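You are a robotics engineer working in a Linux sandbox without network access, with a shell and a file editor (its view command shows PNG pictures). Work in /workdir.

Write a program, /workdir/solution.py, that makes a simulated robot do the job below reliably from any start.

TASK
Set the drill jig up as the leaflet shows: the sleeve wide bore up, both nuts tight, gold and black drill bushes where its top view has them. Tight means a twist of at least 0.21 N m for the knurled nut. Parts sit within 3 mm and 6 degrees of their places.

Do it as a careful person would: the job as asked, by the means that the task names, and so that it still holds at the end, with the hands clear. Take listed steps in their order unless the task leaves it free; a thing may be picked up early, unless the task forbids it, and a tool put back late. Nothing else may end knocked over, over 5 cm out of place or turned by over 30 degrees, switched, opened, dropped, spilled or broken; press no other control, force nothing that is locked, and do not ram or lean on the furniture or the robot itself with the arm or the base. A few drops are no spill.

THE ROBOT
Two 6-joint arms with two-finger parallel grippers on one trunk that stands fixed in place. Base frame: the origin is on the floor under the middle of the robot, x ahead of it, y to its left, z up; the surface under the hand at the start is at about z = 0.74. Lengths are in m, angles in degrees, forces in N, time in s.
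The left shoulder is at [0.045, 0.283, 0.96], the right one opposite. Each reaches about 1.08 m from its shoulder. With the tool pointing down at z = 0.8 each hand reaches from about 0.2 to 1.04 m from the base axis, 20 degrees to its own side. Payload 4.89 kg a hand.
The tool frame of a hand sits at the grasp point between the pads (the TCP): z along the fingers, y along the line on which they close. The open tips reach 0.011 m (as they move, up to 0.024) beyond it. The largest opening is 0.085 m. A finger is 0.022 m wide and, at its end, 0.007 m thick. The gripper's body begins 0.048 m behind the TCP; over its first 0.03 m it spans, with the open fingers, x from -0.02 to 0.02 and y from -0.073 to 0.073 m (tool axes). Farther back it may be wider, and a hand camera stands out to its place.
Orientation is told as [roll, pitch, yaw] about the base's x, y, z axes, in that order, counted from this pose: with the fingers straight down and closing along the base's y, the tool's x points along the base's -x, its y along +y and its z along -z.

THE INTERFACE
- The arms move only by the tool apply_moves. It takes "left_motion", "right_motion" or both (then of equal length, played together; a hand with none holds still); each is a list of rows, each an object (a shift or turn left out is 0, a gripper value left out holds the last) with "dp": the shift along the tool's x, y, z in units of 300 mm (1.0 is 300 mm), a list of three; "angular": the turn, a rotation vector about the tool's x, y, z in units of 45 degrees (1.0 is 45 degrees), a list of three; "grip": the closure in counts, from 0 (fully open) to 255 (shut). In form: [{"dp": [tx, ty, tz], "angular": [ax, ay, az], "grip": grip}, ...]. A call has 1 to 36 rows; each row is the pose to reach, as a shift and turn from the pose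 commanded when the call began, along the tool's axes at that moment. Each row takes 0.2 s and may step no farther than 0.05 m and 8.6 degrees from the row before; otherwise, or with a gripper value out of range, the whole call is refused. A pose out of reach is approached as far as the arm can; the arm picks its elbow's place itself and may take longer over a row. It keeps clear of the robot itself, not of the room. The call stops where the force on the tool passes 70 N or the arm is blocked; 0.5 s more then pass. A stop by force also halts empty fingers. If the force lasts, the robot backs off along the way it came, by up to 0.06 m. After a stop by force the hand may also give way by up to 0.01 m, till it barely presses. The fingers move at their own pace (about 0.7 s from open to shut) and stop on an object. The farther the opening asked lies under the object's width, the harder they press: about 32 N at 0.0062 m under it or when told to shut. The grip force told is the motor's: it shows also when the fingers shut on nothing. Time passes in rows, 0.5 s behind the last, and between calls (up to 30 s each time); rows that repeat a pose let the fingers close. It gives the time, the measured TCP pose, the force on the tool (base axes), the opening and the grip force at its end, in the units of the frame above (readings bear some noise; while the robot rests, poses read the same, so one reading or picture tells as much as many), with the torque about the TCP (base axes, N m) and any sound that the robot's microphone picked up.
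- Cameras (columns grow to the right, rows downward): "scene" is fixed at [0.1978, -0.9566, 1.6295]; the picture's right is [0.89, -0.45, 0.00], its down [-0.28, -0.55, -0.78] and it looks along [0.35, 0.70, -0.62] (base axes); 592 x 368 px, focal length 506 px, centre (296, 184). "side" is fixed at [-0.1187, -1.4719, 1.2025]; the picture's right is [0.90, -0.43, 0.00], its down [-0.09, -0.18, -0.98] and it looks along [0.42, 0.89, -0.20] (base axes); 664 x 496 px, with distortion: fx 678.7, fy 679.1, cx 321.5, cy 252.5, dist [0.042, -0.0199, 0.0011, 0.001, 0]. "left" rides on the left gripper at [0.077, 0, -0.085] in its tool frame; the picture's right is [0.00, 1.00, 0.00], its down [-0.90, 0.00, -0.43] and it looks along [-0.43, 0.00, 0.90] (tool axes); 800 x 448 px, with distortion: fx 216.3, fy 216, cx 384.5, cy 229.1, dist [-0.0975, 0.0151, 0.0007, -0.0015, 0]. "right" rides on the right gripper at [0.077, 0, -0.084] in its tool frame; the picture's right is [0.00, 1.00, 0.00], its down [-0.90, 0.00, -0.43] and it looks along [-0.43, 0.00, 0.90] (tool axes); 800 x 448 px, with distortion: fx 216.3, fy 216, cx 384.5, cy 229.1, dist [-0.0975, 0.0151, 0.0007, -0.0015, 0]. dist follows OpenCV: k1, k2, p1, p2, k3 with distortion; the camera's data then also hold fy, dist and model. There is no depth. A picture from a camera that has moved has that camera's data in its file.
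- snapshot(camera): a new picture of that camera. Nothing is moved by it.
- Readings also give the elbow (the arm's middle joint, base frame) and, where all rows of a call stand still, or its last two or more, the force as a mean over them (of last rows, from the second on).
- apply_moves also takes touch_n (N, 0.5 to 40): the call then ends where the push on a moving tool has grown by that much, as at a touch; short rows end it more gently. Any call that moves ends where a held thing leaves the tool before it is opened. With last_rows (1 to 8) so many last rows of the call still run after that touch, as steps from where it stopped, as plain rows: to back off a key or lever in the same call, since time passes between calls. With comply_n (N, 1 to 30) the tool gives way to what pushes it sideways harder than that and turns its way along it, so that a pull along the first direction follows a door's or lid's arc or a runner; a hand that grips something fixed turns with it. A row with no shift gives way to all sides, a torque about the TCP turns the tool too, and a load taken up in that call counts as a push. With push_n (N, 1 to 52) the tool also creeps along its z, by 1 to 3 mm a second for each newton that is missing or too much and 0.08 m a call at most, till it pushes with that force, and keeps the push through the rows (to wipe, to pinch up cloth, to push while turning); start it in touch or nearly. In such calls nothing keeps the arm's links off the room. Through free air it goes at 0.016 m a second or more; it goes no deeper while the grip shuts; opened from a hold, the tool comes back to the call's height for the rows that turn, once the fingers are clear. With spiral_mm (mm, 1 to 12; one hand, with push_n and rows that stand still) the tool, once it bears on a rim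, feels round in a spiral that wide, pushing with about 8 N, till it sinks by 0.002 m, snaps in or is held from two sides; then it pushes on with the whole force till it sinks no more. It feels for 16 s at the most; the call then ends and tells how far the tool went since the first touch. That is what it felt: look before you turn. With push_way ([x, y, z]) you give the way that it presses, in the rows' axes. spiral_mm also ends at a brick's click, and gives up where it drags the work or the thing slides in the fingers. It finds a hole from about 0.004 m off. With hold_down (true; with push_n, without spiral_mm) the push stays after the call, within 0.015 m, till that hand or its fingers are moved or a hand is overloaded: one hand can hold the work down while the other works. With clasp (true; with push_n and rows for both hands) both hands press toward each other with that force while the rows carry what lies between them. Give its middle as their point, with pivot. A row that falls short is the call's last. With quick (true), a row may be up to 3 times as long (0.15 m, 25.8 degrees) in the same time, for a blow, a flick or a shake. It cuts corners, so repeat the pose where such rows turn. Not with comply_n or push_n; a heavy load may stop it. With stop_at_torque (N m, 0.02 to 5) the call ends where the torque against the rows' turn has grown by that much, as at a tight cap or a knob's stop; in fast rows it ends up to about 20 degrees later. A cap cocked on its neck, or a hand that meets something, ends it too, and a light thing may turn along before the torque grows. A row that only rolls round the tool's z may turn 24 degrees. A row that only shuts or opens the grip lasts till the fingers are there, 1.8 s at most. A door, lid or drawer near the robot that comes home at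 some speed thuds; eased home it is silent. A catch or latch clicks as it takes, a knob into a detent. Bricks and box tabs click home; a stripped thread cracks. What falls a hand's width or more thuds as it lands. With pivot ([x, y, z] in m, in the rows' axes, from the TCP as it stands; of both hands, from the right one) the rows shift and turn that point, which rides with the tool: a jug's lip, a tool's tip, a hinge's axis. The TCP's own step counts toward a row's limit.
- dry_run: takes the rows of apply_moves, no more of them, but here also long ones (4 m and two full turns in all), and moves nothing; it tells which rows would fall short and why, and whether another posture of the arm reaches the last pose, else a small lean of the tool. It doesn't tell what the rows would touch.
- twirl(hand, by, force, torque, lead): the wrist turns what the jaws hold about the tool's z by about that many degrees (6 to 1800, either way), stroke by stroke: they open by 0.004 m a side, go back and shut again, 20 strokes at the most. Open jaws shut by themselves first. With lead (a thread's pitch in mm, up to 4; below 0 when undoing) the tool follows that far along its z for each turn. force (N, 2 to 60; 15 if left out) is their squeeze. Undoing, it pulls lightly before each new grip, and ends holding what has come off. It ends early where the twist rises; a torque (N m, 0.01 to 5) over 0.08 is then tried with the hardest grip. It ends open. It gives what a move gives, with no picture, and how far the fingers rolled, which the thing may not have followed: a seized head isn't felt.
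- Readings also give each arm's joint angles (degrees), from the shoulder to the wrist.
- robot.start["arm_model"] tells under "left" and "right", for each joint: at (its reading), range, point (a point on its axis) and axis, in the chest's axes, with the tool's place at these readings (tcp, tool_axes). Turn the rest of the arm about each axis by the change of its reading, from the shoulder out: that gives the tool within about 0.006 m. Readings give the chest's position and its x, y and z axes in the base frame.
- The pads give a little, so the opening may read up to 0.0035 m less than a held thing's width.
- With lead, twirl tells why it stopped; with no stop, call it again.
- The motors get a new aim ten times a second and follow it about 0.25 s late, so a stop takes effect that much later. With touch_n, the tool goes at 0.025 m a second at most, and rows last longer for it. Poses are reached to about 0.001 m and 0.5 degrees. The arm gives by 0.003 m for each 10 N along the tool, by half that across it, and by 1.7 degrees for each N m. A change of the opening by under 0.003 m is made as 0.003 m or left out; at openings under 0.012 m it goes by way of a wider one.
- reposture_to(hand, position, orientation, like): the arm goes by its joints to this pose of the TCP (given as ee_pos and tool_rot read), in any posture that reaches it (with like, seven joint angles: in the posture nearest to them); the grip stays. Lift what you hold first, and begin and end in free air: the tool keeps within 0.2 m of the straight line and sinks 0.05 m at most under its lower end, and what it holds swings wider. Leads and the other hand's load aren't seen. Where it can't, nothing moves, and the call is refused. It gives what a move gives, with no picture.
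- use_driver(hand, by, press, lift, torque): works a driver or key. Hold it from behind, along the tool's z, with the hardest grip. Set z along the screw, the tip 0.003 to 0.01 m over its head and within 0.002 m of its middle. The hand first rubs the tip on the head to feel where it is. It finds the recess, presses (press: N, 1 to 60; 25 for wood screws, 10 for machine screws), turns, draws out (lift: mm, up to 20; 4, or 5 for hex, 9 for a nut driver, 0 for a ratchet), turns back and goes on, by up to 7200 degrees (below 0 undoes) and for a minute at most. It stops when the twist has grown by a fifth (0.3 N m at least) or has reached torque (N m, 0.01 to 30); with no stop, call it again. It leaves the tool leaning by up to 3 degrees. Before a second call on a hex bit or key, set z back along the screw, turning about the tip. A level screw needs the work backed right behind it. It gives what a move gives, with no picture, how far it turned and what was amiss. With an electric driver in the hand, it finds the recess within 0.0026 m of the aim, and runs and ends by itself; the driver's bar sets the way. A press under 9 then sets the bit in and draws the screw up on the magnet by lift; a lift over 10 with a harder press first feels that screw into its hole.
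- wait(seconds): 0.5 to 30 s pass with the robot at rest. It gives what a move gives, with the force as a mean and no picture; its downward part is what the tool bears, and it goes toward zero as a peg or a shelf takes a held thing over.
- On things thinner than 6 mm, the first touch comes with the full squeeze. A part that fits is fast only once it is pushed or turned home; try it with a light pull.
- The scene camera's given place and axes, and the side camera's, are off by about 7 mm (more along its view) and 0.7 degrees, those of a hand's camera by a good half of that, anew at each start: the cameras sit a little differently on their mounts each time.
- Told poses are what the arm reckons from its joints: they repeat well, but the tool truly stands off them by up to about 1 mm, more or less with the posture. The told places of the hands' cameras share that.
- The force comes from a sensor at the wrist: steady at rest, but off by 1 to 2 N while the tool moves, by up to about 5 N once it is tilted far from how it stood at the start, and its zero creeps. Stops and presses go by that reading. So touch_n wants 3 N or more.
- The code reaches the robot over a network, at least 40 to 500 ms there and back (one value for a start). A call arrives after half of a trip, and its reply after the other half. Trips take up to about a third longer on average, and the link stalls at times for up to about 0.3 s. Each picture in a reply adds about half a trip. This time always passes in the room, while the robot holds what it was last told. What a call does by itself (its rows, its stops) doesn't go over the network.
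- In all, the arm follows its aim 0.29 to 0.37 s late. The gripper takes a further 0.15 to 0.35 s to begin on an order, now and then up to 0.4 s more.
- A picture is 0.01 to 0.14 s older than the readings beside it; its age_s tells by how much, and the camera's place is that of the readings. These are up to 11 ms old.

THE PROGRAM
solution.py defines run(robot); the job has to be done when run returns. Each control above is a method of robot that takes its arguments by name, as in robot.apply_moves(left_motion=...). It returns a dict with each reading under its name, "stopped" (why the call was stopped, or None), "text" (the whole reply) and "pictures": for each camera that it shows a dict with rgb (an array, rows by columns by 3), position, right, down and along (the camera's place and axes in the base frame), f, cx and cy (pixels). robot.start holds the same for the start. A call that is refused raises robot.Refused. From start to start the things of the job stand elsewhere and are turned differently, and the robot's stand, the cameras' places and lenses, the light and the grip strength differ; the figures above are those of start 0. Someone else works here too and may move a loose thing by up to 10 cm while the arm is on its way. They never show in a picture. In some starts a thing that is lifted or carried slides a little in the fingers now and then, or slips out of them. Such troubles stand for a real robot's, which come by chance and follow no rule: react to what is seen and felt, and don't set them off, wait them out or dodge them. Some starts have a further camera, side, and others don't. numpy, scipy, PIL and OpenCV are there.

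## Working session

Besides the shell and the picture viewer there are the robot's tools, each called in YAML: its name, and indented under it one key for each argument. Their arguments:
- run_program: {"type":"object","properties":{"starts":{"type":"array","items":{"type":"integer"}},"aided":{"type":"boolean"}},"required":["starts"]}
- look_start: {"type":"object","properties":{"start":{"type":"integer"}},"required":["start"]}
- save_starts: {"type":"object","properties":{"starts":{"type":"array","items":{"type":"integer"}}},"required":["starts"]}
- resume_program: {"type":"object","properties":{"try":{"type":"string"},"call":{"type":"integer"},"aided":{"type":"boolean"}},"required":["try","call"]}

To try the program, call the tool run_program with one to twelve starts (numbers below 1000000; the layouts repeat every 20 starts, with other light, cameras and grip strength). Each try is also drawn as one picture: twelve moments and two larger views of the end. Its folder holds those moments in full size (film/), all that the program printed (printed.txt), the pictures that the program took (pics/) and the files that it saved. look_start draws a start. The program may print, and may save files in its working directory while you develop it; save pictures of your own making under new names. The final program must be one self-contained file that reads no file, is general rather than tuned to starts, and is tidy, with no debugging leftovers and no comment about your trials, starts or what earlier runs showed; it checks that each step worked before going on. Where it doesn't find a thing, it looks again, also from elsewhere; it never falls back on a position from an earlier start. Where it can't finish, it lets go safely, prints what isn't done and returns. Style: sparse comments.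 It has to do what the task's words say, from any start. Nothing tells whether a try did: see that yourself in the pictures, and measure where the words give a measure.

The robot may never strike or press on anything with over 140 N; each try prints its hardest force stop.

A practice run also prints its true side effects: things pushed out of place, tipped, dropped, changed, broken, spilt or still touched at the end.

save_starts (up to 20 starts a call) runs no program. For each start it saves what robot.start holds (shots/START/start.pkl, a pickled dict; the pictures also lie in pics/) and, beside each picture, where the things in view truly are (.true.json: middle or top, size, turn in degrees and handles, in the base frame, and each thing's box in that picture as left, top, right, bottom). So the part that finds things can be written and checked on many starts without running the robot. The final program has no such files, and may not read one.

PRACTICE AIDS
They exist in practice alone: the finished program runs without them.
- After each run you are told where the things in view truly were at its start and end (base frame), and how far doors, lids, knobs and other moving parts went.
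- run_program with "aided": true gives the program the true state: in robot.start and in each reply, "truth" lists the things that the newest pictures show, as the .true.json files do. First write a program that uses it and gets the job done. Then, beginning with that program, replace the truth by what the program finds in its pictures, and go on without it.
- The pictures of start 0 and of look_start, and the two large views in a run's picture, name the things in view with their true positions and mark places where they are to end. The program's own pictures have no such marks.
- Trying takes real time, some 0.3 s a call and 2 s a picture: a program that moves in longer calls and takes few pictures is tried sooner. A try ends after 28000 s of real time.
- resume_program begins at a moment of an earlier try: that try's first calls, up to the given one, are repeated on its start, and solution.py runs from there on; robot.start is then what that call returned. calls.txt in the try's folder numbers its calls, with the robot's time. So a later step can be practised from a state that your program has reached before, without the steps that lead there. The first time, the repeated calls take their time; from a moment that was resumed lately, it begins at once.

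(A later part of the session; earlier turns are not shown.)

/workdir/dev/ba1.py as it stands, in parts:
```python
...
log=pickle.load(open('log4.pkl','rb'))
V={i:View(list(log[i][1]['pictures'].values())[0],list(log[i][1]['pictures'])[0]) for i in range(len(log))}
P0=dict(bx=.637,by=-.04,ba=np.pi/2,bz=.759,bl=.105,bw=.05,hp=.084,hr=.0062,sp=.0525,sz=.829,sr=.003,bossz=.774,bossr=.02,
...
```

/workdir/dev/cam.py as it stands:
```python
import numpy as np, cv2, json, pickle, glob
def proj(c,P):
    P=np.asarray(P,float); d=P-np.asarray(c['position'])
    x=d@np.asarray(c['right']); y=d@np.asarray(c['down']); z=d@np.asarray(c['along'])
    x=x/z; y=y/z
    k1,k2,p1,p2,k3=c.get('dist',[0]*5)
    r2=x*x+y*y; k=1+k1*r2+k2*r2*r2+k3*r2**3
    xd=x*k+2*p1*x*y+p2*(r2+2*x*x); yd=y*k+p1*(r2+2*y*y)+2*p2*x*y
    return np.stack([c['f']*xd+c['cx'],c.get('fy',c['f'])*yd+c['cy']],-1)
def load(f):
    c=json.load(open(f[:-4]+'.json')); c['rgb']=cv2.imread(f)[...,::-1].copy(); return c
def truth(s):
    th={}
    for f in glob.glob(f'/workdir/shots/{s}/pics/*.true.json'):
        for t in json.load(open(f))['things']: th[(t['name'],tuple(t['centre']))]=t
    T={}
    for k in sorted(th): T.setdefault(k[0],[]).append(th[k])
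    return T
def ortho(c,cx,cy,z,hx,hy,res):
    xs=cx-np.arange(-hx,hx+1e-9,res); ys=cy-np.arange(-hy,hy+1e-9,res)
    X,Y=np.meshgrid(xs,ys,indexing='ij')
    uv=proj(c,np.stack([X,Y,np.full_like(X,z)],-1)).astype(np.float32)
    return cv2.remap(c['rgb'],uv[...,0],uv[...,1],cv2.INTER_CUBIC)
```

```bash
cd /workdir; D=$(ls -d runs/* | tail -1); echo $D; cat $D/printed.txt | cut -c1-420
```

```text
runs/005_start0
   err [ 0.3  0.1 -0.2]
   err [ 0.4  0.1 -0.3]
stopped stopped in row 10 (left hand): the force on the tool changed by as much as was asked; the commanded pose now lies on the row's line, as far along as the tool got
sleeve down 11.8 [0.6723, 0.1426, 0.785] [0.4, 0.0, -59.9] F [-1.3, 1.3, 1.7] T [-0.03, -0.12, 0.04] w 0.0856 0.5 ["stopped in row 10 (left hand): the force on the tool changed by as much as was asked; the commanded pose now lies on the row's line, as far along as the tool got"]
sleeve grip 13.9 [0.6719, 0.1431, 0.7844] [-0.1, 0.0, -60.1] F [-0.2, 0.4, -0.9] T [-0.07, -0.05, 0.0] w 0.0 25.2 []
sleeve lifted 16.9 [0.6728, 0.1433, 0.9192] [-0.1, 0.0, -60.1] F [0.0, 0.4, -1.0] T [-0.06, -0.01, 0.01] w 0.0 24.9 []
   err [ 0.5 -0.3  0. ]
   err [-0.2  0.2 -0.1]
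stopped stopped in row 17 (left hand): the force on the tool changed by as much as was asked; the commanded pose now lies on the row's line, as far along as the tool got
sleeve touch (want 0.7959 rim 0.8129) 27.5 [0.6364, -0.0401, 0.8047] [-0.6, -0.3, -90.0] F [0.1, -0.1, 1.0] T [0.0, 0.0, 0.01] w 0.0 24.5 ["stopped in row 17 (left hand): the force on the tool changed by as much as was asked; the commanded pose now lies on the row's line, as far along as the tool got"]
sleeve spiral 44.9 [0.6402, -0.0398, 0.8047] [-0.5, 0.1, -89.6] F [-2.0, 4.3, 6.0] T [-0.08, -0.01, 0.02] w 0.0 21.6 ['the left tool went since the first touch: [0.0038, 0.0004, 0.0]']
sleeve open 47.4 [0.64, -0.04, 0.8044] [-0.5, 0.0, -89.6] F [-0.9, 0.8, -0.3] T [-0.12, -0.12, 0.0] w 0.0848 0.0 []
   err [ 0.7 -0.3 -0.3]
   err [ 0.   0.3 -0.2]
pillar down 63.4 [0.6591, -0.2299, 0.8144] [0.0, 0.1, 83.6] F [-0.4, 1.0, 0.6] T [-0.15, -0.06, 0.01] w 0.0259 0.1 []
pillar grip 64.8 [0.659, -0.2299, 0.8146] [0.0, 0.1, 83.6] F [-0.6, 1.0, 0.8] T [-0.15, -0.06, 0.0] w 0.012 31.7 []
pillar lifted 67.7 [0.6586, -0.2298, 0.9205] [0.0, 0.1, 83.6] F [0.1, 0.6, -0.1] T [-0.08, 0.01, -0.01] w 0.012 31.9 []
   err [-0.3 -0.4 -0.1]
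   err [ 0.2  0.4 -0. ]
stopped stopped in row 26 (right hand): the force on the tool changed by as much as was asked; the commanded pose now lies on the row's line, as far along as the tool got
pillar touch (want 0.8135 rim 0.8335) 80.2 [0.6369, 0.0426, 0.8175] [-0.2, 0.0, 89.8] F [-0.4, 0.6, 0.5] T [-0.08, -0.12, 0.01] w 0.012 31.5 ["stopped in row 26 (right hand): the force on the tool changed by as much as was asked; the commanded pose now lies on the row's line, as far along as the tool got"]
pillar spiral 97.6 [0.6372, 0.0409, 0.8164] [-0.3, 0.3, 88.7] F [0.1, -0.9, 6.8] T [-0.14, -0.03, 0.01] w 0.0115 32.0 ['the right tool went since the first touch: [0.0002, -0.0017, -0.0012]']
pillar open 99.5 [0.6372, 0.0409, 0.8164] [-0.3, 0.3, 88.7] F [-0.1, 0.5, 0.1] T [-0.08, -0.01, 0.0] w 0.0195 0.1 []
   err [-6.1 -0.7  5.1]
   err [-0.8  0.1 -0.3]
pillar down 113.4 [0.6533, -0.2696, 0.814] [0.3, -0.1, 84.7] F [-0.6, 0.2, 0.3] T [-0.03, -0.09, 0.02] w 0.0256 0.0 []
pillar grip 114.9 [0.6536, -0.2695, 0.8142] [0.1, -0.1, 84.7] F [0.8, 0.0, 0.7] T [-0.01, -0.14, 0.02] w 0.012 32.0 []
pillar lifted 117.7 [0.6546, -0.27, 0.9148] [0.3, -0.1, 84.7] F [0.1, 0.4, -1.3] T [-0.06, 0.01, 0.0] w 0.012 32.2 []
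   err [-3.6 -0.3  4.1]
   err [0.1 0.3 0.2]
stopped stopped in row 25 (right hand): the force on the tool changed by as much as was asked; the commanded pose now lies on the row's line, as far along as the tool got
pillar touch (want 0.8135 rim 0.8335) 129.5 [0.637, -0.123, 0.8175] [0.1, -0.1, 91.2] F [0.6, 0.0, 1.0] T [-0.03, -0.03, 0.0] w 0.0115 31.7 ["stopped in row 25 (right hand): the force on the tool changed by as much as was asked; the commanded pose now lies on the row's line, as far along as the tool got"]
stopped stopped in row 4 (right hand): it sank and bears again, or is held from two sides; the commanded pose is now the measured one
pillar spiral 140.9 [0.6373, -0.1254, 0.8168] [0.0, -1.2, 91.1] F [0.2, 0.7, 0.5] T [-0.08, 0.05, -0.01] w 0.0115 31.9 ['the right tool went since the first touch: [0.0005, -0.0026, -0.0006]', 'stopped in row 4 (right hand): it sank and bears again, or is held from two sides; the commanded pose is now the measured one']
pillar open 142.3 [0.6373, -0.1255, 0.8168] [0.0, -1.2, 91.1] F [0.4, 0.5, -0.1] T [-0.07, 0.06, 0.0] w 0.0195 0.0 []
   err [-4.7  0.   4.9]
   err [ 1.2 -0.7 -0.3]
spacer down 159.3 [0.516, 0.2622, 0.7812] [-0.4, -0.5, -30.5] F [-0.1, 0.7, -0.4] T [-0.12, -0.04, 0.02] w 0.036 0.1 []
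spacer grip 160.9 [0.516, 0.2622, 0.7814] [-0.4, -0.6, -30.5] F [0.2, 0.7, -0.3] T [-0.11, -0.02, 0.02] w 0.0216 31.8 []
spacer lifted 163.9 [0.5152, 0.262, 0.9153] [-0.4, -0.5, -30.5] F [-0.2, 0.6, -1.5] T [-0.09, -0.04, 0.02] w 0.0216 32.1 []
   err [0.7 0.2 2.7]
   err [-0.2  0.9 -0.2]
stopped stopped in row 29 (left hand): the force on the tool changed by as much as was asked; the commanded pose now lies on the row's line, as far along as the tool got
spacer touch (want 0.8412 rim 0.8702) 177.5 [0.6364, -0.0923, 0.8485] [0.2, -0.4, -90.4] F [-0.1, -0.6, -1.2] T [-0.15, 0.03, -0.01] w 0.0216 31.7 ["stopped in row 29 (left hand): the force on the tool changed by as much as was asked; the commanded pose now lies on the row's line, as far along as the tool got"]
stopped stopped in row 4 (left hand): it sank and bears again, or is held from two sides; the commanded pose is now the measured one
spacer spiral 187.4 [0.6368, -0.0937, 0.8049] [0.1, 0.2, -90.3] F [-0.9, 1.1, 0.0] T [-0.16, -0.01, 0.01] w 0.0216 32.5 ['the left tool went since the first touch: [0.0, -0.0014, -0.0002]', 'stopped in row 4 (left hand): it sank and bears again, or is held from two sides; the commanded pose is now the measured one']
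spacer seat want 0.8052 188.6 [0.6368, -0.0937, 0.8049] [0.1, 0.2, -90.3] F [-0.8, 1.3, 3.7] T [-0.07, 0.03, 0.01] w 0.0216 31.6 []
spacer open 190.5 [0.6368, -0.0936, 0.8049] [0.1, 0.2, -90.3] F [0.3, 0.5, -0.5] T [-0.09, 0.03, 0.02] w 0.0296 0.1 []
   err [-0.2  0.4 -0.1]
   err [-0.2  0.3 -0.2]
spacer down 202.8 [0.5787, 0.1798, 0.7812] [-0.1, 0.0, -29.8] F [-0.1, 0.4, 0.3] T [-0.09, -0.02, 0.01] w 0.0355 0.0 []
spacer grip 204.5 [0.5787, 0.1798, 0.7811] [-0.1, 0.0, -29.8] F [0.0, 0.5, 0.2] T [-0.09, -0.02, 0.02] w 0.0216 31.7 []
spacer lifted 207.5 [0.5787, 0.1797, 0.9197] [-0.1, 0.0, -29.8] F [0.0, 0.9, -1.3] T [-0.14, -0.01, 0.02] w 0.0216 31.9 []
   err [0.3 0.2 0.5]
   err [0.3 0.3 0.3]
stopped stopped in row 11 (left hand): the force on the tool changed by as much as was asked; the commanded pose now lies on the row's line, as far along as the tool got
spacer touch (want 0.8412 rim 0.8702) 217.2 [0.6374, 0.0125, 0.8679] [-0.2, -0.2, -90.0] F [-0.8, 0.6, -1.4] T [-0.06, -0.02, 0.03] w 0.0216 31.4 ["stopped in row 11 (left hand): the force on the tool changed by as much as was asked; the commanded pose now lies on the row's line, as far along as the tool got"]
stopped stopped in row 4 (left hand): it sank and bears again, or is held from two sides; the commanded pose is now the measured one
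spacer spiral 229.6 [0.6359, 0.0128, 0.8046] [0.7, 0.0, -90.3] F [0.5, 0.6, 0.3] T [-0.12, 0.04, 0.03] w 0.0216 31.9 ['the left tool went since the first touch: [-0.0014, 0.0004, -0.0002]', 'stopped in row 4 (left hand): it sank and bears again, or is held from two sides; the commanded pose is now the measured one']
spacer seat want 0.8052 230.9 [0.6358, 0.0127, 0.8046] [0.7, 0.0, -90.3] F [0.0, 1.3, 2.3] T [-0.15, 0.03, 0.01] w 0.0216 31.7 []
spacer open 232.3 [0.6359, 0.0124, 0.8026] [0.7, 0.0, -90.3] F [0.1, 0.7, 0.0] T [-0.13, 0.0, 0.02] w 0.0301 0.2 []
   err [-0.3  0.1  0.5]
   err [-0.3  0.1  0.3]
plate down 245.6 [0.7644, 0.2683, 0.7619] [-0.2, 0.1, 6.4] F [-0.6, 0.4, -0.1] T [-0.08, -0.09, 0.02] w 0.0787 0.1 []
plate grip 247.9 [0.7644, 0.2684, 0.7621] [-0.1, 0.0, 6.4] F [0.2, 0.9, -0.4] T [-0.19, -0.4, 0.05] w 0.0579 31.6 []
plate lifted 251.1 [0.7642, 0.2685, 0.9196] [-0.1, 0.1, 6.4] F [-0.6, 1.1, -4.5] T [-0.16, -0.1, 0.01] w 0.0579 32.1 []
stopped stopped in row 13 (left hand): the held thing left the tool; the commanded pose is now the measured one
   err [-0.1 -0.1  0.1]
plate touch (want 0.8205 rim 0.8505) 264.5 [0.6367, -0.0401, 0.8182] [0.0, -0.3, -89.9] F [-0.3, 0.6, 0.0] T [-0.1, -0.06, 0.01] w 0.0 18.5 []
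plate open 266.4 [0.6367, -0.0401, 0.8182] [0.0, -0.3, -89.9] F [-0.2, 0.9, -0.1] T [-0.13, -0.04, 0.02] w 0.0701 0.1 []
   err [-0.1  0.9  0.3]
   err [ 0.3 -0.5 -0. ]
washer down 282.0 [0.6515, -0.3117, 0.7917] [0.1, -0.1, -6.1] F [0.1, 0.5, 0.4] T [-0.09, 0.0, 0.0] w 0.0307 0.0 []
washer grip 283.4 [0.6515, -0.3118, 0.7915] [0.1, -0.1, -6.6] F [0.1, -0.1, 0.2] T [0.01, 0.01, 0.0] w 0.0227 31.8 []
washer lifted 286.5 [0.6506, -0.3117, 0.9191] [0.1, -0.1, -6.6] F [0.5, -0.4, 0.1] T [0.05, 0.06, 0.0] w 0.0227 31.8 []
   err [-0.2 -0.   0.4]
washer touch (want 0.8382 rim 0.8527) 296.8 [0.6372, 0.0116, 0.8361] [0.1, 0.0, 90.2] F [0.5, 0.3, 0.7] T [-0.04, 0.07, 0.01] w 0.0227 32.0 []
washer open 298.2 [0.6372, 0.0116, 0.8362] [0.1, 0.0, 90.2] F [0.1, 0.5, 1.1] T [-0.09, 0.01, 0.01] w 0.0317 0.1 []
   err [-0.2  0.3  0.3]
   err [-0.2  0.4  0.2]
washer down 311.4 [0.6454, -0.3511, 0.7916] [0.0, 0.3, -6.2] F [-0.1, 0.0, 0.5] T [-0.01, -0.02, 0.02] w 0.0317 0.1 []
washer grip 312.8 [0.6454, -0.3511, 0.7918] [0.0, 0.3, -6.2] F [0.2, 0.3, 0.7] T [-0.06, 0.03, 0.01] w 0.0227 32.5 []
washer lifted 315.8 [0.6462, -0.3511, 0.9199] [0.0, 0.3, -6.2] F [-0.2, 0.4, -0.3] T [-0.07, -0.03, -0.01] w 0.0227 32.2 []
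   err [0.1 0.4 0.9]
   err [ 0.3  0.4 -0.1]
stopped stopped in row 10 (right hand): the force on the tool changed by as much as was asked; the commanded pose now lies on the row's line, as far along as the tool got
washer touch (want 0.8382 rim 0.8527) 326.3 [0.6373, -0.0921, 0.8514] [0.0, 0.0, 89.8] F [-0.1, 0.5, 0.3] T [-0.12, 0.02, 0.0] w 0.0227 31.9 ["stopped in row 10 (right hand): the force on the tool changed by as much as was asked; the commanded pose now lies on the row's line, as far along as the tool got"]
stopped stopped in row 4 (right hand): it sank and bears again, or is held from two sides; the commanded pose is now the measured one
washer spiral 334.7 [0.6368, -0.0941, 0.8226] [-0.4, -0.9, 89.9] F [1.1, 2.5, 1.2] T [-0.17, 0.06, 0.0] w 0.0227 31.7 ['the right tool went since the first touch: [-0.0003, -0.0019, -0.0002]', 'stopped in row 4 (right hand): it sank and bears again, or is held from two sides; the commanded pose is now the measured one']
washer open 336.1 [0.6368, -0.0941, 0.8226] [-0.4, -0.9, 89.9] F [0.5, 1.2, 0.6] T [-0.17, 0.08, 0.0] w 0.0317 0.1 []
   err [ 0.1  0.1 -0.1]
nut down 345.7 [0.7306, -0.1843, 0.7697] [0.0, 0.1, 45.1] F [0.4, 0.2, 1.1] T [-0.06, 0.04, 0.01] w 0.0435 0.0 []
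nut grip 347.2 [0.7305, -0.1843, 0.7696] [0.0, 0.1, 45.1] F [0.5, 0.1, 1.4] T [-0.03, 0.09, 0.01] w 0.0296 32.1 []
nut lifted 350.4 [0.7304, -0.1844, 0.9199] [0.0, 0.1, 45.1] F [0.4, 0.7, -0.9] T [-0.12, 0.04, 0.0] w 0.0296 31.5 []
   err [-0.3  0.5 -0.3]
   err [ 0.4 -0.1  0.2]
stopped stopped in row 13 (right hand): the force on the tool changed by as much as was asked; the commanded pose now lies on the row's line, as far along as the tool got
nut touch, rim 0.8587 360.1 [0.6375, 0.0118, 0.8545] [0.0, 0.1, 59.9] F [0.9, 1.3, 0.6] T [-0.02, 0.08, 0.02] w 0.0296 32.5 ["stopped in row 13 (right hand): the force on the tool changed by as much as was asked; the commanded pose now lies on the row's line, as far along as the tool got"]
twirl 426.6 [0.6374, 0.0122, 0.8501] [0.1, 0.1, -119.8] F [0.3, 0.4, 1.0] T [-0.07, 0.04, 0.0] w 0.0445 0.1 ['fingers rolled: 1080.0', 'strokes: 7']
twirl 490.3 [0.6375, 0.0125, 0.8465] [0.8, 0.2, -129.4] F [0.5, 0.6, 0.4] T [-0.08, 0.08, 0.0] w 0.0445 0.0 ['fingers rolled: 910.0', 'strokes: 6']
twirl 525.7 [0.6371, 0.0119, 0.8451] [0.0, -0.7, -12.5] F [0.5, 0.1, 0.8] T [-0.01, 0.08, 0.01] w 0.0445 0.0 ['fingers rolled: 129.0', 'strokes: 4', 'stopped: the twist at the wrist rose to the torque asked for']
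   err [0.3 0.3 0.2]
   err [ 0.3  0.3 -0.1]
nut down 537.0 [0.7712, 0.0042, 0.7696] [0.1, 0.2, 0.1] F [0.2, 0.6, 0.5] T [-0.08, 0.04, 0.01] w 0.0445 0.1 []
nut grip 539.0 [0.7717, 0.0049, 0.7699] [0.0, 0.2, 0.1] F [0.3, 0.4, 0.6] T [-0.11, 0.0, 0.01] w 0.0301 31.2 []
nut lifted 542.3 [0.7714, 0.0043, 0.9197] [0.1, 0.2, 0.1] F [0.1, -0.1, -0.7] T [0.02, 0.0, -0.01] w 0.0301 31.6 []
   err [ 0.2  0.3 -0.3]
   err [-0.4 -0.4  0. ]
stopped stopped in row 13 (right hand): the force on the tool changed by as much as was asked; the commanded pose now lies on the row's line, as far along as the tool got
nut touch, rim 0.8587 552.4 [0.6368, -0.0919, 0.8542] [0.0, 0.1, 59.8] F [-0.1, 1.2, 1.8] T [-0.09, 0.09, 0.01] w 0.0301 31.6 ["stopped in row 13 (right hand): the force on the tool changed by as much as was asked; the commanded pose now lies on the row's line, as far along as the tool got"]
twirl 619.3 [0.6362, -0.0928, 0.8512] [0.8, 0.1, -120.1] F [0.5, 0.1, 0.7] T [-0.01, 0.08, 0.0] w 0.0448 0.1 ['fingers rolled: 1080.0', 'strokes: 7']
twirl 684.6 [0.6367, -0.0924, 0.8478] [0.0, -0.1, -130.4] F [-0.2, 0.1, 0.9] T [-0.02, -0.04, 0.01] w 0.0448 0.0 ['fingers rolled: 910.0', 'strokes: 6']
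twirl 710.8 [0.6368, -0.0923, 0.8474] [0.0, 0.1, -66.8] F [0.3, 0.3, 0.7] T [-0.04, 0.05, 0.01] w 0.0448 0.0 ['fingers rolled: 129.0', 'strokes: 3', 'stopped: the twist at the wrist rose to the torque asked for']
   err [-0.2  0.  -0.5]
bush down 720.6 [0.7587, -0.0967, 0.7804] [-0.1, 0.2, -0.2] F [0.2, 0.1, 0.5] T [-0.01, 0.03, 0.01] w 0.0328 0.0 []
bush grip 722.2 [0.7587, -0.0967, 0.7805] [-0.1, 0.2, -0.2] F [0.3, 0.1, 0.8] T [-0.01, 0.03, 0.01] w 0.0189 31.8 []
bush lifted 725.2 [0.7592, -0.0972, 0.9203] [-0.1, 0.2, -0.2] F [0.3, 0.2, 0.2] T [-0.02, 0.04, 0.0] w 0.0189 32.0 []
   err [-0.3 -0.3 -0.5]
   err [0.4 0.6 0.6]
bush touch (want 0.8394 rim 0.8534) 737.6 [0.6561, -0.0589, 0.8376] [0.0, 0.0, 89.9] F [0.4, 0.5, 1.3] T [-0.07, 0.06, 0.01] w 0.0189 32.1 []
bush open 739.5 [0.6561, -0.0589, 0.8376] [0.0, 0.0, 89.9] F [0.5, 0.2, 1.4] T [-0.03, 0.07, 0.01] w 0.0243 0.0 []
   err [-0.4  0.  -0.1]
   err [-0.5  0.  -0.2]
bush down 752.5 [0.7654, -0.3382, 0.78] [0.0, -0.1, 0.2] F [0.5, 0.6, 0.3] T [-0.07, 0.07, 0.01] w 0.0336 0.0 []
bush grip 754.0 [0.7654, -0.3382, 0.78] [0.0, -0.1, 0.2] F [0.3, 0.3, 0.4] T [-0.03, 0.06, 0.01] w 0.0189 31.6 []
bush lifted 757.2 [0.7652, -0.3377, 0.9203] [0.0, -0.1, 0.2] F [0.6, 0.2, 0.4] T [-0.03, 0.09, -0.01] w 0.0189 31.8 []
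   err [ 0.2  0.3 -0.3]
   err [ 0.1  0.3 -0.4]
bush touch (want 0.8394 rim 0.8534) 769.6 [0.6187, -0.0209, 0.8374] [-0.1, 0.0, 90.0] F [0.2, 0.2, 0.6] T [-0.02, 0.03, 0.01] w 0.0189 32.1 []
bush open 771.0 [0.6187, -0.0209, 0.8375] [-0.1, 0.0, 90.0] F [0.4, 0.2, 1.4] T [-0.03, 0.05, 0.0] w 0.0243 0.0 []
   err [ 0.5  0.2 -0.7]
   err [-0.8 -0.1  0.2]
bush down 784.1 [0.4507, -0.3229, 0.7804] [0.0, 0.0, 0.1] F [0.0, 0.3, 1.5] T [-0.03, 0.0, 0.0] w 0.0323 0.0 []
bush grip 785.6 [0.4507, -0.3229, 0.7805] [0.0, 0.0, 0.1] F [-0.2, 0.2, 2.0] T [-0.03, -0.02, 0.01] w 0.0189 31.6 []
stopped stopped in row 5 (right hand): the held thing left the tool; the commanded pose is now the measured one
bush lifted 787.5 [0.4509, -0.3229, 0.8511] [-0.1, -0.1, 0.1] F [0.3, 0.0, -0.1] T [0.0, 0.06, 0.0] w 0.0 25.5 ['stopped in row 5 (right hand): the held thing left the tool; the commanded pose is now the measured one']
   err [-0.4  0.2 -0.7]
   err [0.6 0.1 0.2]
bush touch (want 0.8394 rim 0.8534) 799.9 [0.6554, -0.021, 0.8377] [0.0, 0.1, 89.9] F [-0.6, -0.2, 0.7] T [0.04, -0.09, 0.01] w 0.0 26.1 []
bush open 801.4 [0.6565, -0.0215, 0.8377] [0.0, 0.1, 89.9] F [-0.2, -0.2, 0.4] T [0.03, -0.04, 0.01] w 0.0248 0.1 []
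   err [ 0.1 -0.1 -0.5]
bush down 811.9 [0.5519, -0.1662, 0.7805] [0.1, -0.1, 0.1] F [-0.3, -0.4, 0.7] T [0.05, -0.04, 0.0] w 0.0328 0.0 []
bush grip 813.6 [0.5519, -0.1662, 0.7806] [0.1, -0.1, 0.1] F [-0.2, -0.3, 1.1] T [0.05, -0.02, 0.0] w 0.0189 31.9 []
stopped stopped in row 7 (right hand): the held thing left the tool; the commanded pose is now the measured one
bush lifted 816.0 [0.5516, -0.1665, 0.9111] [0.2, -0.2, 0.1] F [0.1, -0.5, 0.9] T [0.06, 0.01, -0.02] w 0.0 26.0 ['stopped in row 7 (right hand): the held thing left the tool; the commanded pose is now the measured one']
   err [0.1 0.1 0.8]
bush touch (want 0.8394 rim 0.8534) 825.9 [0.618, -0.0593, 0.8373] [0.1, -0.1, 90.0] F [0.2, 0.5, 0.8] T [-0.08, 0.02, 0.01] w 0.0 25.8 []
bush open 827.6 [0.6179, -0.0593, 0.8373] [0.1, -0.1, 90.0] F [0.1, 0.7, 1.0] T [-0.1, 0.01, 0.0] w 0.0248 0.0 []
```

```bash
cd /workdir; cp runs/005_start0/log.pkl dev/log5.pkl; cd dev; cat > v5.py <<'E'
from cam import *
log=pickle.load(open('log5.pkl','rb'))
pic=lambda i:list(log[i][1]['pictures'].values())[0]
print([(i,t) for i,(t,r) in enumerate(log)])
def crop(i):
    im=cv2.resize(cv2.rotate(pic(i)['rgb'],1)[90:250,330:510],None,fx=2,fy=2,interpolation=cv2.INTER_CUBIC); cv2.putText(im,'%d %s'%(i,log[i][0]),(3,15),0,0.5,(255,255,0),1); return im
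ids=[4,5,6,12,13,14,18,24,25,26,32,33,34,40,41,42,9,10,29,30]
ims=[crop(i) for i in ids]
cv2.imwrite('m.png',np.vstack([np.hstack(ims[i:i+5]) for i in range(0,20,5)])[...,::-1])
ims=[cv2.rotate(pic(i)['rgb'],1) for i in (0,21,len(log)-2,len(log)-1)]
cv2.imwrite('m2.png',np.vstack([np.hstack(ims[i:i+2]) for i in range(0,4,2)])[...,::-1])
E
python3 v5.py
```

```text
[(0, 'sleeve before'), (1, 'sleeve gripped'), (2, 'sleeve hover'), (3, 'sleeve done'), (4, 'pillar before'), (5, 'pillar gripped'), (6, 'pillar hover'), (7, 'pillar done'), (8, 'pillar before'), (9, 'pillar gripped'), (10, 'pillar hover'), (11, 'pillar done'), (12, 'spacer before'), (13, 'spacer gripped'), (14, 'spacer hover'), (15, 'spacer done'), (16, 'spacer before'), (17, 'spacer gripped'), (18, 'spacer hover'), (19, 'spacer done'), (20, 'plate before'), (21, 'plate gripped'), (22, 'plate hover'), (23, 'plate done'), (24, 'washer before'), (25, 'washer gripped'), (26, 'washer hover'), (27, 'washer done'), (28, 'washer before'), (29, 'washer gripped'), (30, 'washer hover'), (31, 'washer done'), (32, 'nut before'), (33, 'nut gripped'), (34, 'nut hover'), (35, 'nut done'), (36, 'nut before'), (37, 'nut gripped'), (38, 'nut hover'), (39, 'nut done'), (40, 'bush before'), (41, 'bush gripped'), (42, 'bush hover'), (43, 'bush done'), (44, 'bush before'), (45, 'bush gripped'), (46, 'bush hover'), (47, 'bush done'), (48, 'bush before'), (49, 'bush gripped'), (50, 'bush hover'), (51, 'bush done'), (52, 'bush before'), (53, 'bush gripped'), (54, 'bush hover'), (55, 'bush done'), (56, 'end'), (57, 'end')]
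```

View /workdir/dev/m.png

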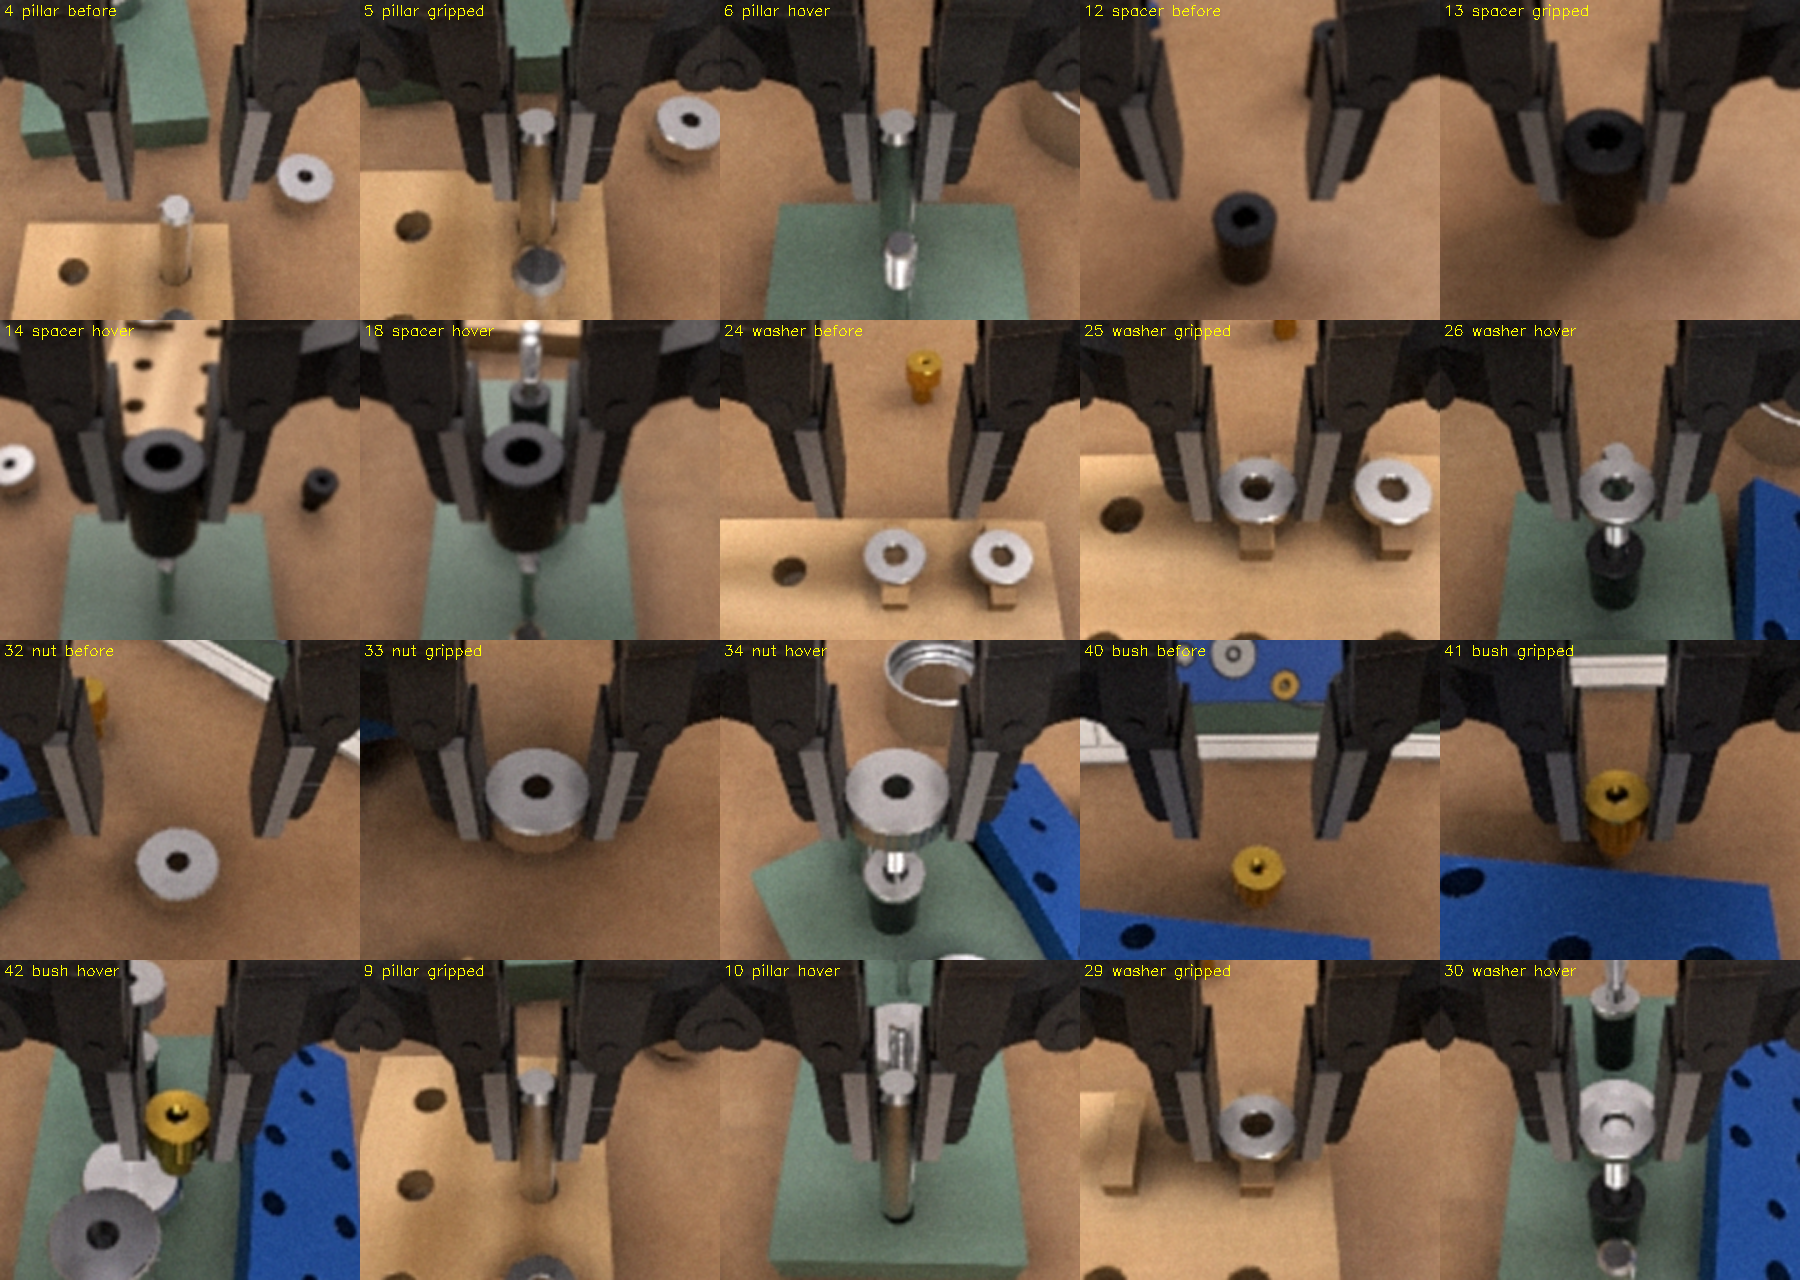

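View /workdir/dev/m2.png

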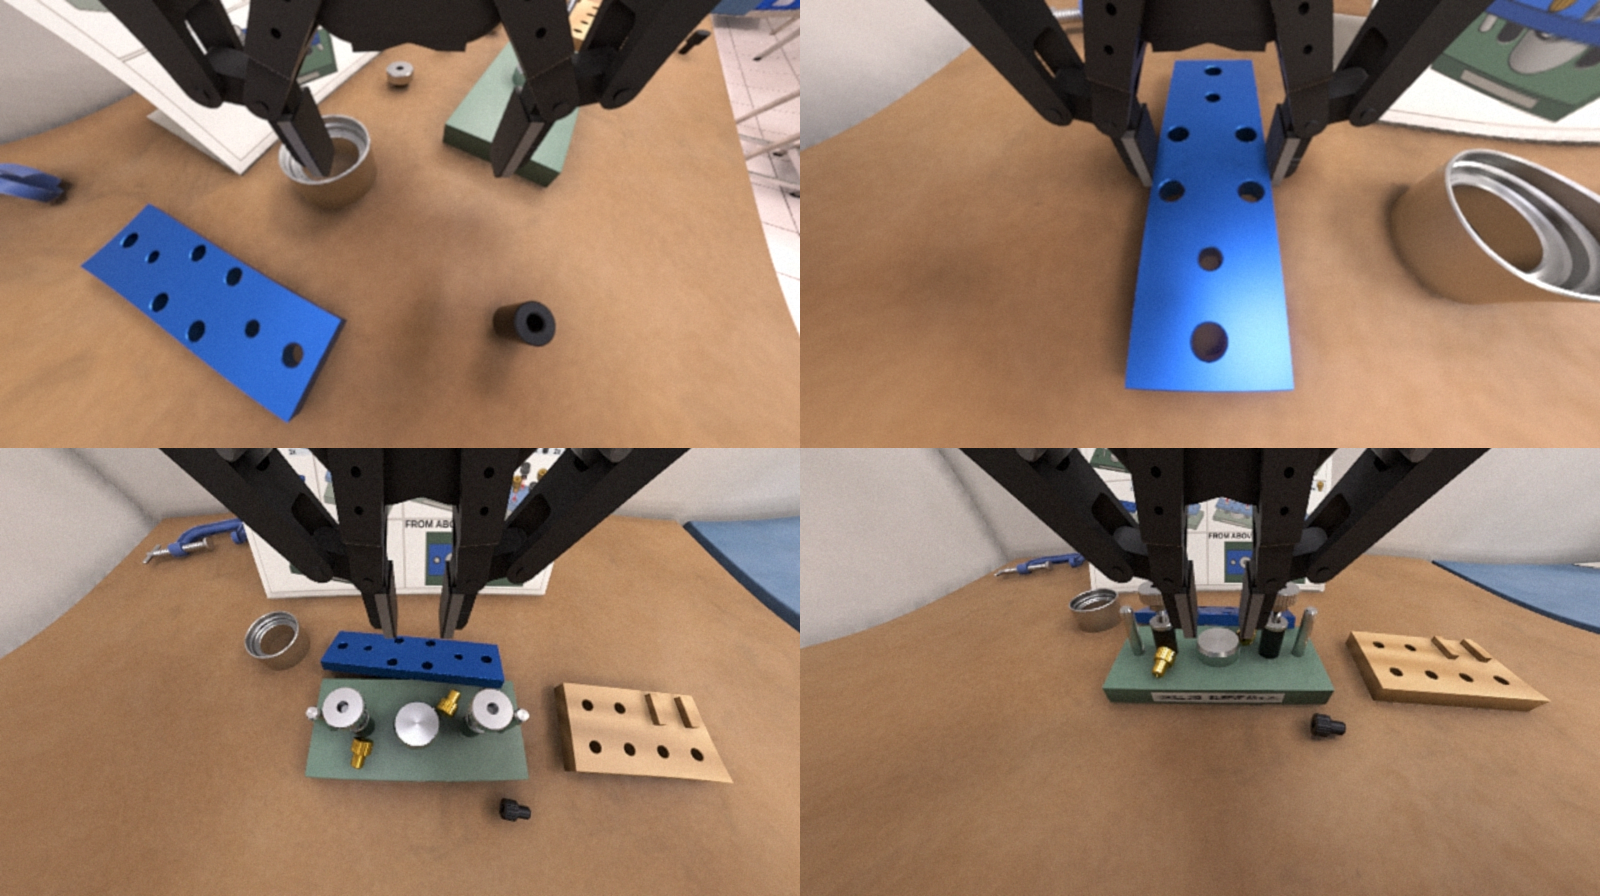

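```bash
cd /workdir; cat > dev/lib1.py <<'E'
import numpy as np, pickle, cv2
from scipy.spatial.transform import Rotation as Rot
R0=np.diag([-1.,1,-1])
def rot_of(rpy): return Rot.from_euler('xyz',rpy,degrees=True).as_matrix()@R0
def tip(w): return 0.011+np.sqrt(0.0575**2-(w/2-0.0055)**2)-0.044
def cnt(w): return int(round((0.0851-w)/0.000333))
class Arm:
    def __init__(s,robot,side,log):
        s.r=robot; s.side=side; s.last=robot.start; s.log=log
    @property
    def q(s): return np.r_[s.last[s.side+'_ee_pos'],s.last[s.side+'_tool_rot']]
    def rows(s,*way,step=0.045,grip=None):
        q0=s.q; R=rot_of(q0[3:]); a=q0; rows=[]
        for b in way:
            b=np.r_[b,a[len(b):]]
            n=int(max(1,np.ceil(np.linalg.norm(b[:3]-a[:3])/step),np.ceil(np.linalg.norm(b[3:]-a[3:])/8)))
            for k in range(1,n+1):
                q=a+(b-a)*k/n
                rows.append({'dp':list(R.T@(q[:3]-q0[:3])/0.3),'angular':list(Rot.from_matrix(R.T@rot_of(q[3:])).as_rotvec(degrees=True)/45)})
                if grip is not None: rows[-1]['grip']=int(grip)
            a=b
        return rows
    def go(s,*way,step=0.045,grip=None,**kw):
        rep=s.r.apply_moves(**{s.side+'_motion':s.rows(*(way or [s.q]),step=step,grip=grip)},**kw)
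        s.last=rep
        if rep['stopped']: print('stopped',rep['stopped'])
        return rep
    def look(s,x,y,z,yaw,tag,pitch=0):
        p=np.array([x,y,z])-rot_of([0,pitch,yaw])@[0.077,0,-0.085]
        q=np.r_[p,0,pitch,yaw]; s.go(q,q); s.snap(tag)
    def snap(s,tag):
        r=s.r.snapshot(camera=s.side); r['rep']=s.last; s.log.append((tag,r))
    def show(s,tag):
        r=s.last; d=s.side
        extra=[l for l in r['text'].split('\n') if not l.startswith(('left_','right_','chest','t:','left joints','right joints','stopped in'))]
        print(tag,r['t'],r[d+'_ee_pos'],r[d+'_tool_rot'],'F',r[d+'_force'],'T',r[d+'_torque'],'w',r[d+'_width'],r[d+'_grasp_force'],extra)
E
cat dev/lib1.py > solution.py; cat >> solution.py <<'E'
def run(robot):
    T={}
    for t in robot.start['truth']:
        T.setdefault(t['name'],[]).append(t)
    if 'drill jig base' in T: bx,by=T['drill jig base'][0]['centre'][:2]
    else: bx,by=(0.437,0.06) if T['jig plate'][0]['centre'][1]>0.4 else (0.537,-0.04)
    log=[('start',robot.start)]
    R=Arm(robot,'right',log); L=Arm(robot,'left',log)
    L.go([0.36,0.33,1.12])
    for A,s in ((R,-1),(L,1)):
        A.look(bx+0.06,by+s*0.32,1.01,0,'survey')
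        A.look(bx-0.17,by+s*0.32,1.01,0,'survey')
        A.look(bx-0.17,by+s*0.09,1.01,0,'survey')
        A.look(bx+0.06,by+s*0.09,1.01,0,'survey')
        A.look(bx,by+0.03,0.945,-90,'cal')
        A.look(bx-0.07,by,0.945,0,'cal')
        A.look(bx,by-0.03,0.945,90,'cal')
        A.go([bx,by,0.86],[bx,by,0.812],grip=235)
        A.go([bx,by,0.795],step=0.001,touch_n=4); A.show('touch'); log.append(('touch',A.last))
        A.go([bx,by,0.93],[0.36,s*0.33,1.12,0,0,0],grip=0)
    print(robot.dry_run(left_motion=L.rows([0.6,0.1,0.9,0,45,100]))['text'])
    r=robot.dry_run(left_motion=L.rows([1.3,0.1,0.9,0,0,0])); print({k:v for k,v in r.items() if k!='truth'})
    pickle.dump(log,open('log.pkl','wb'))
E
```

```text
(no output)
```

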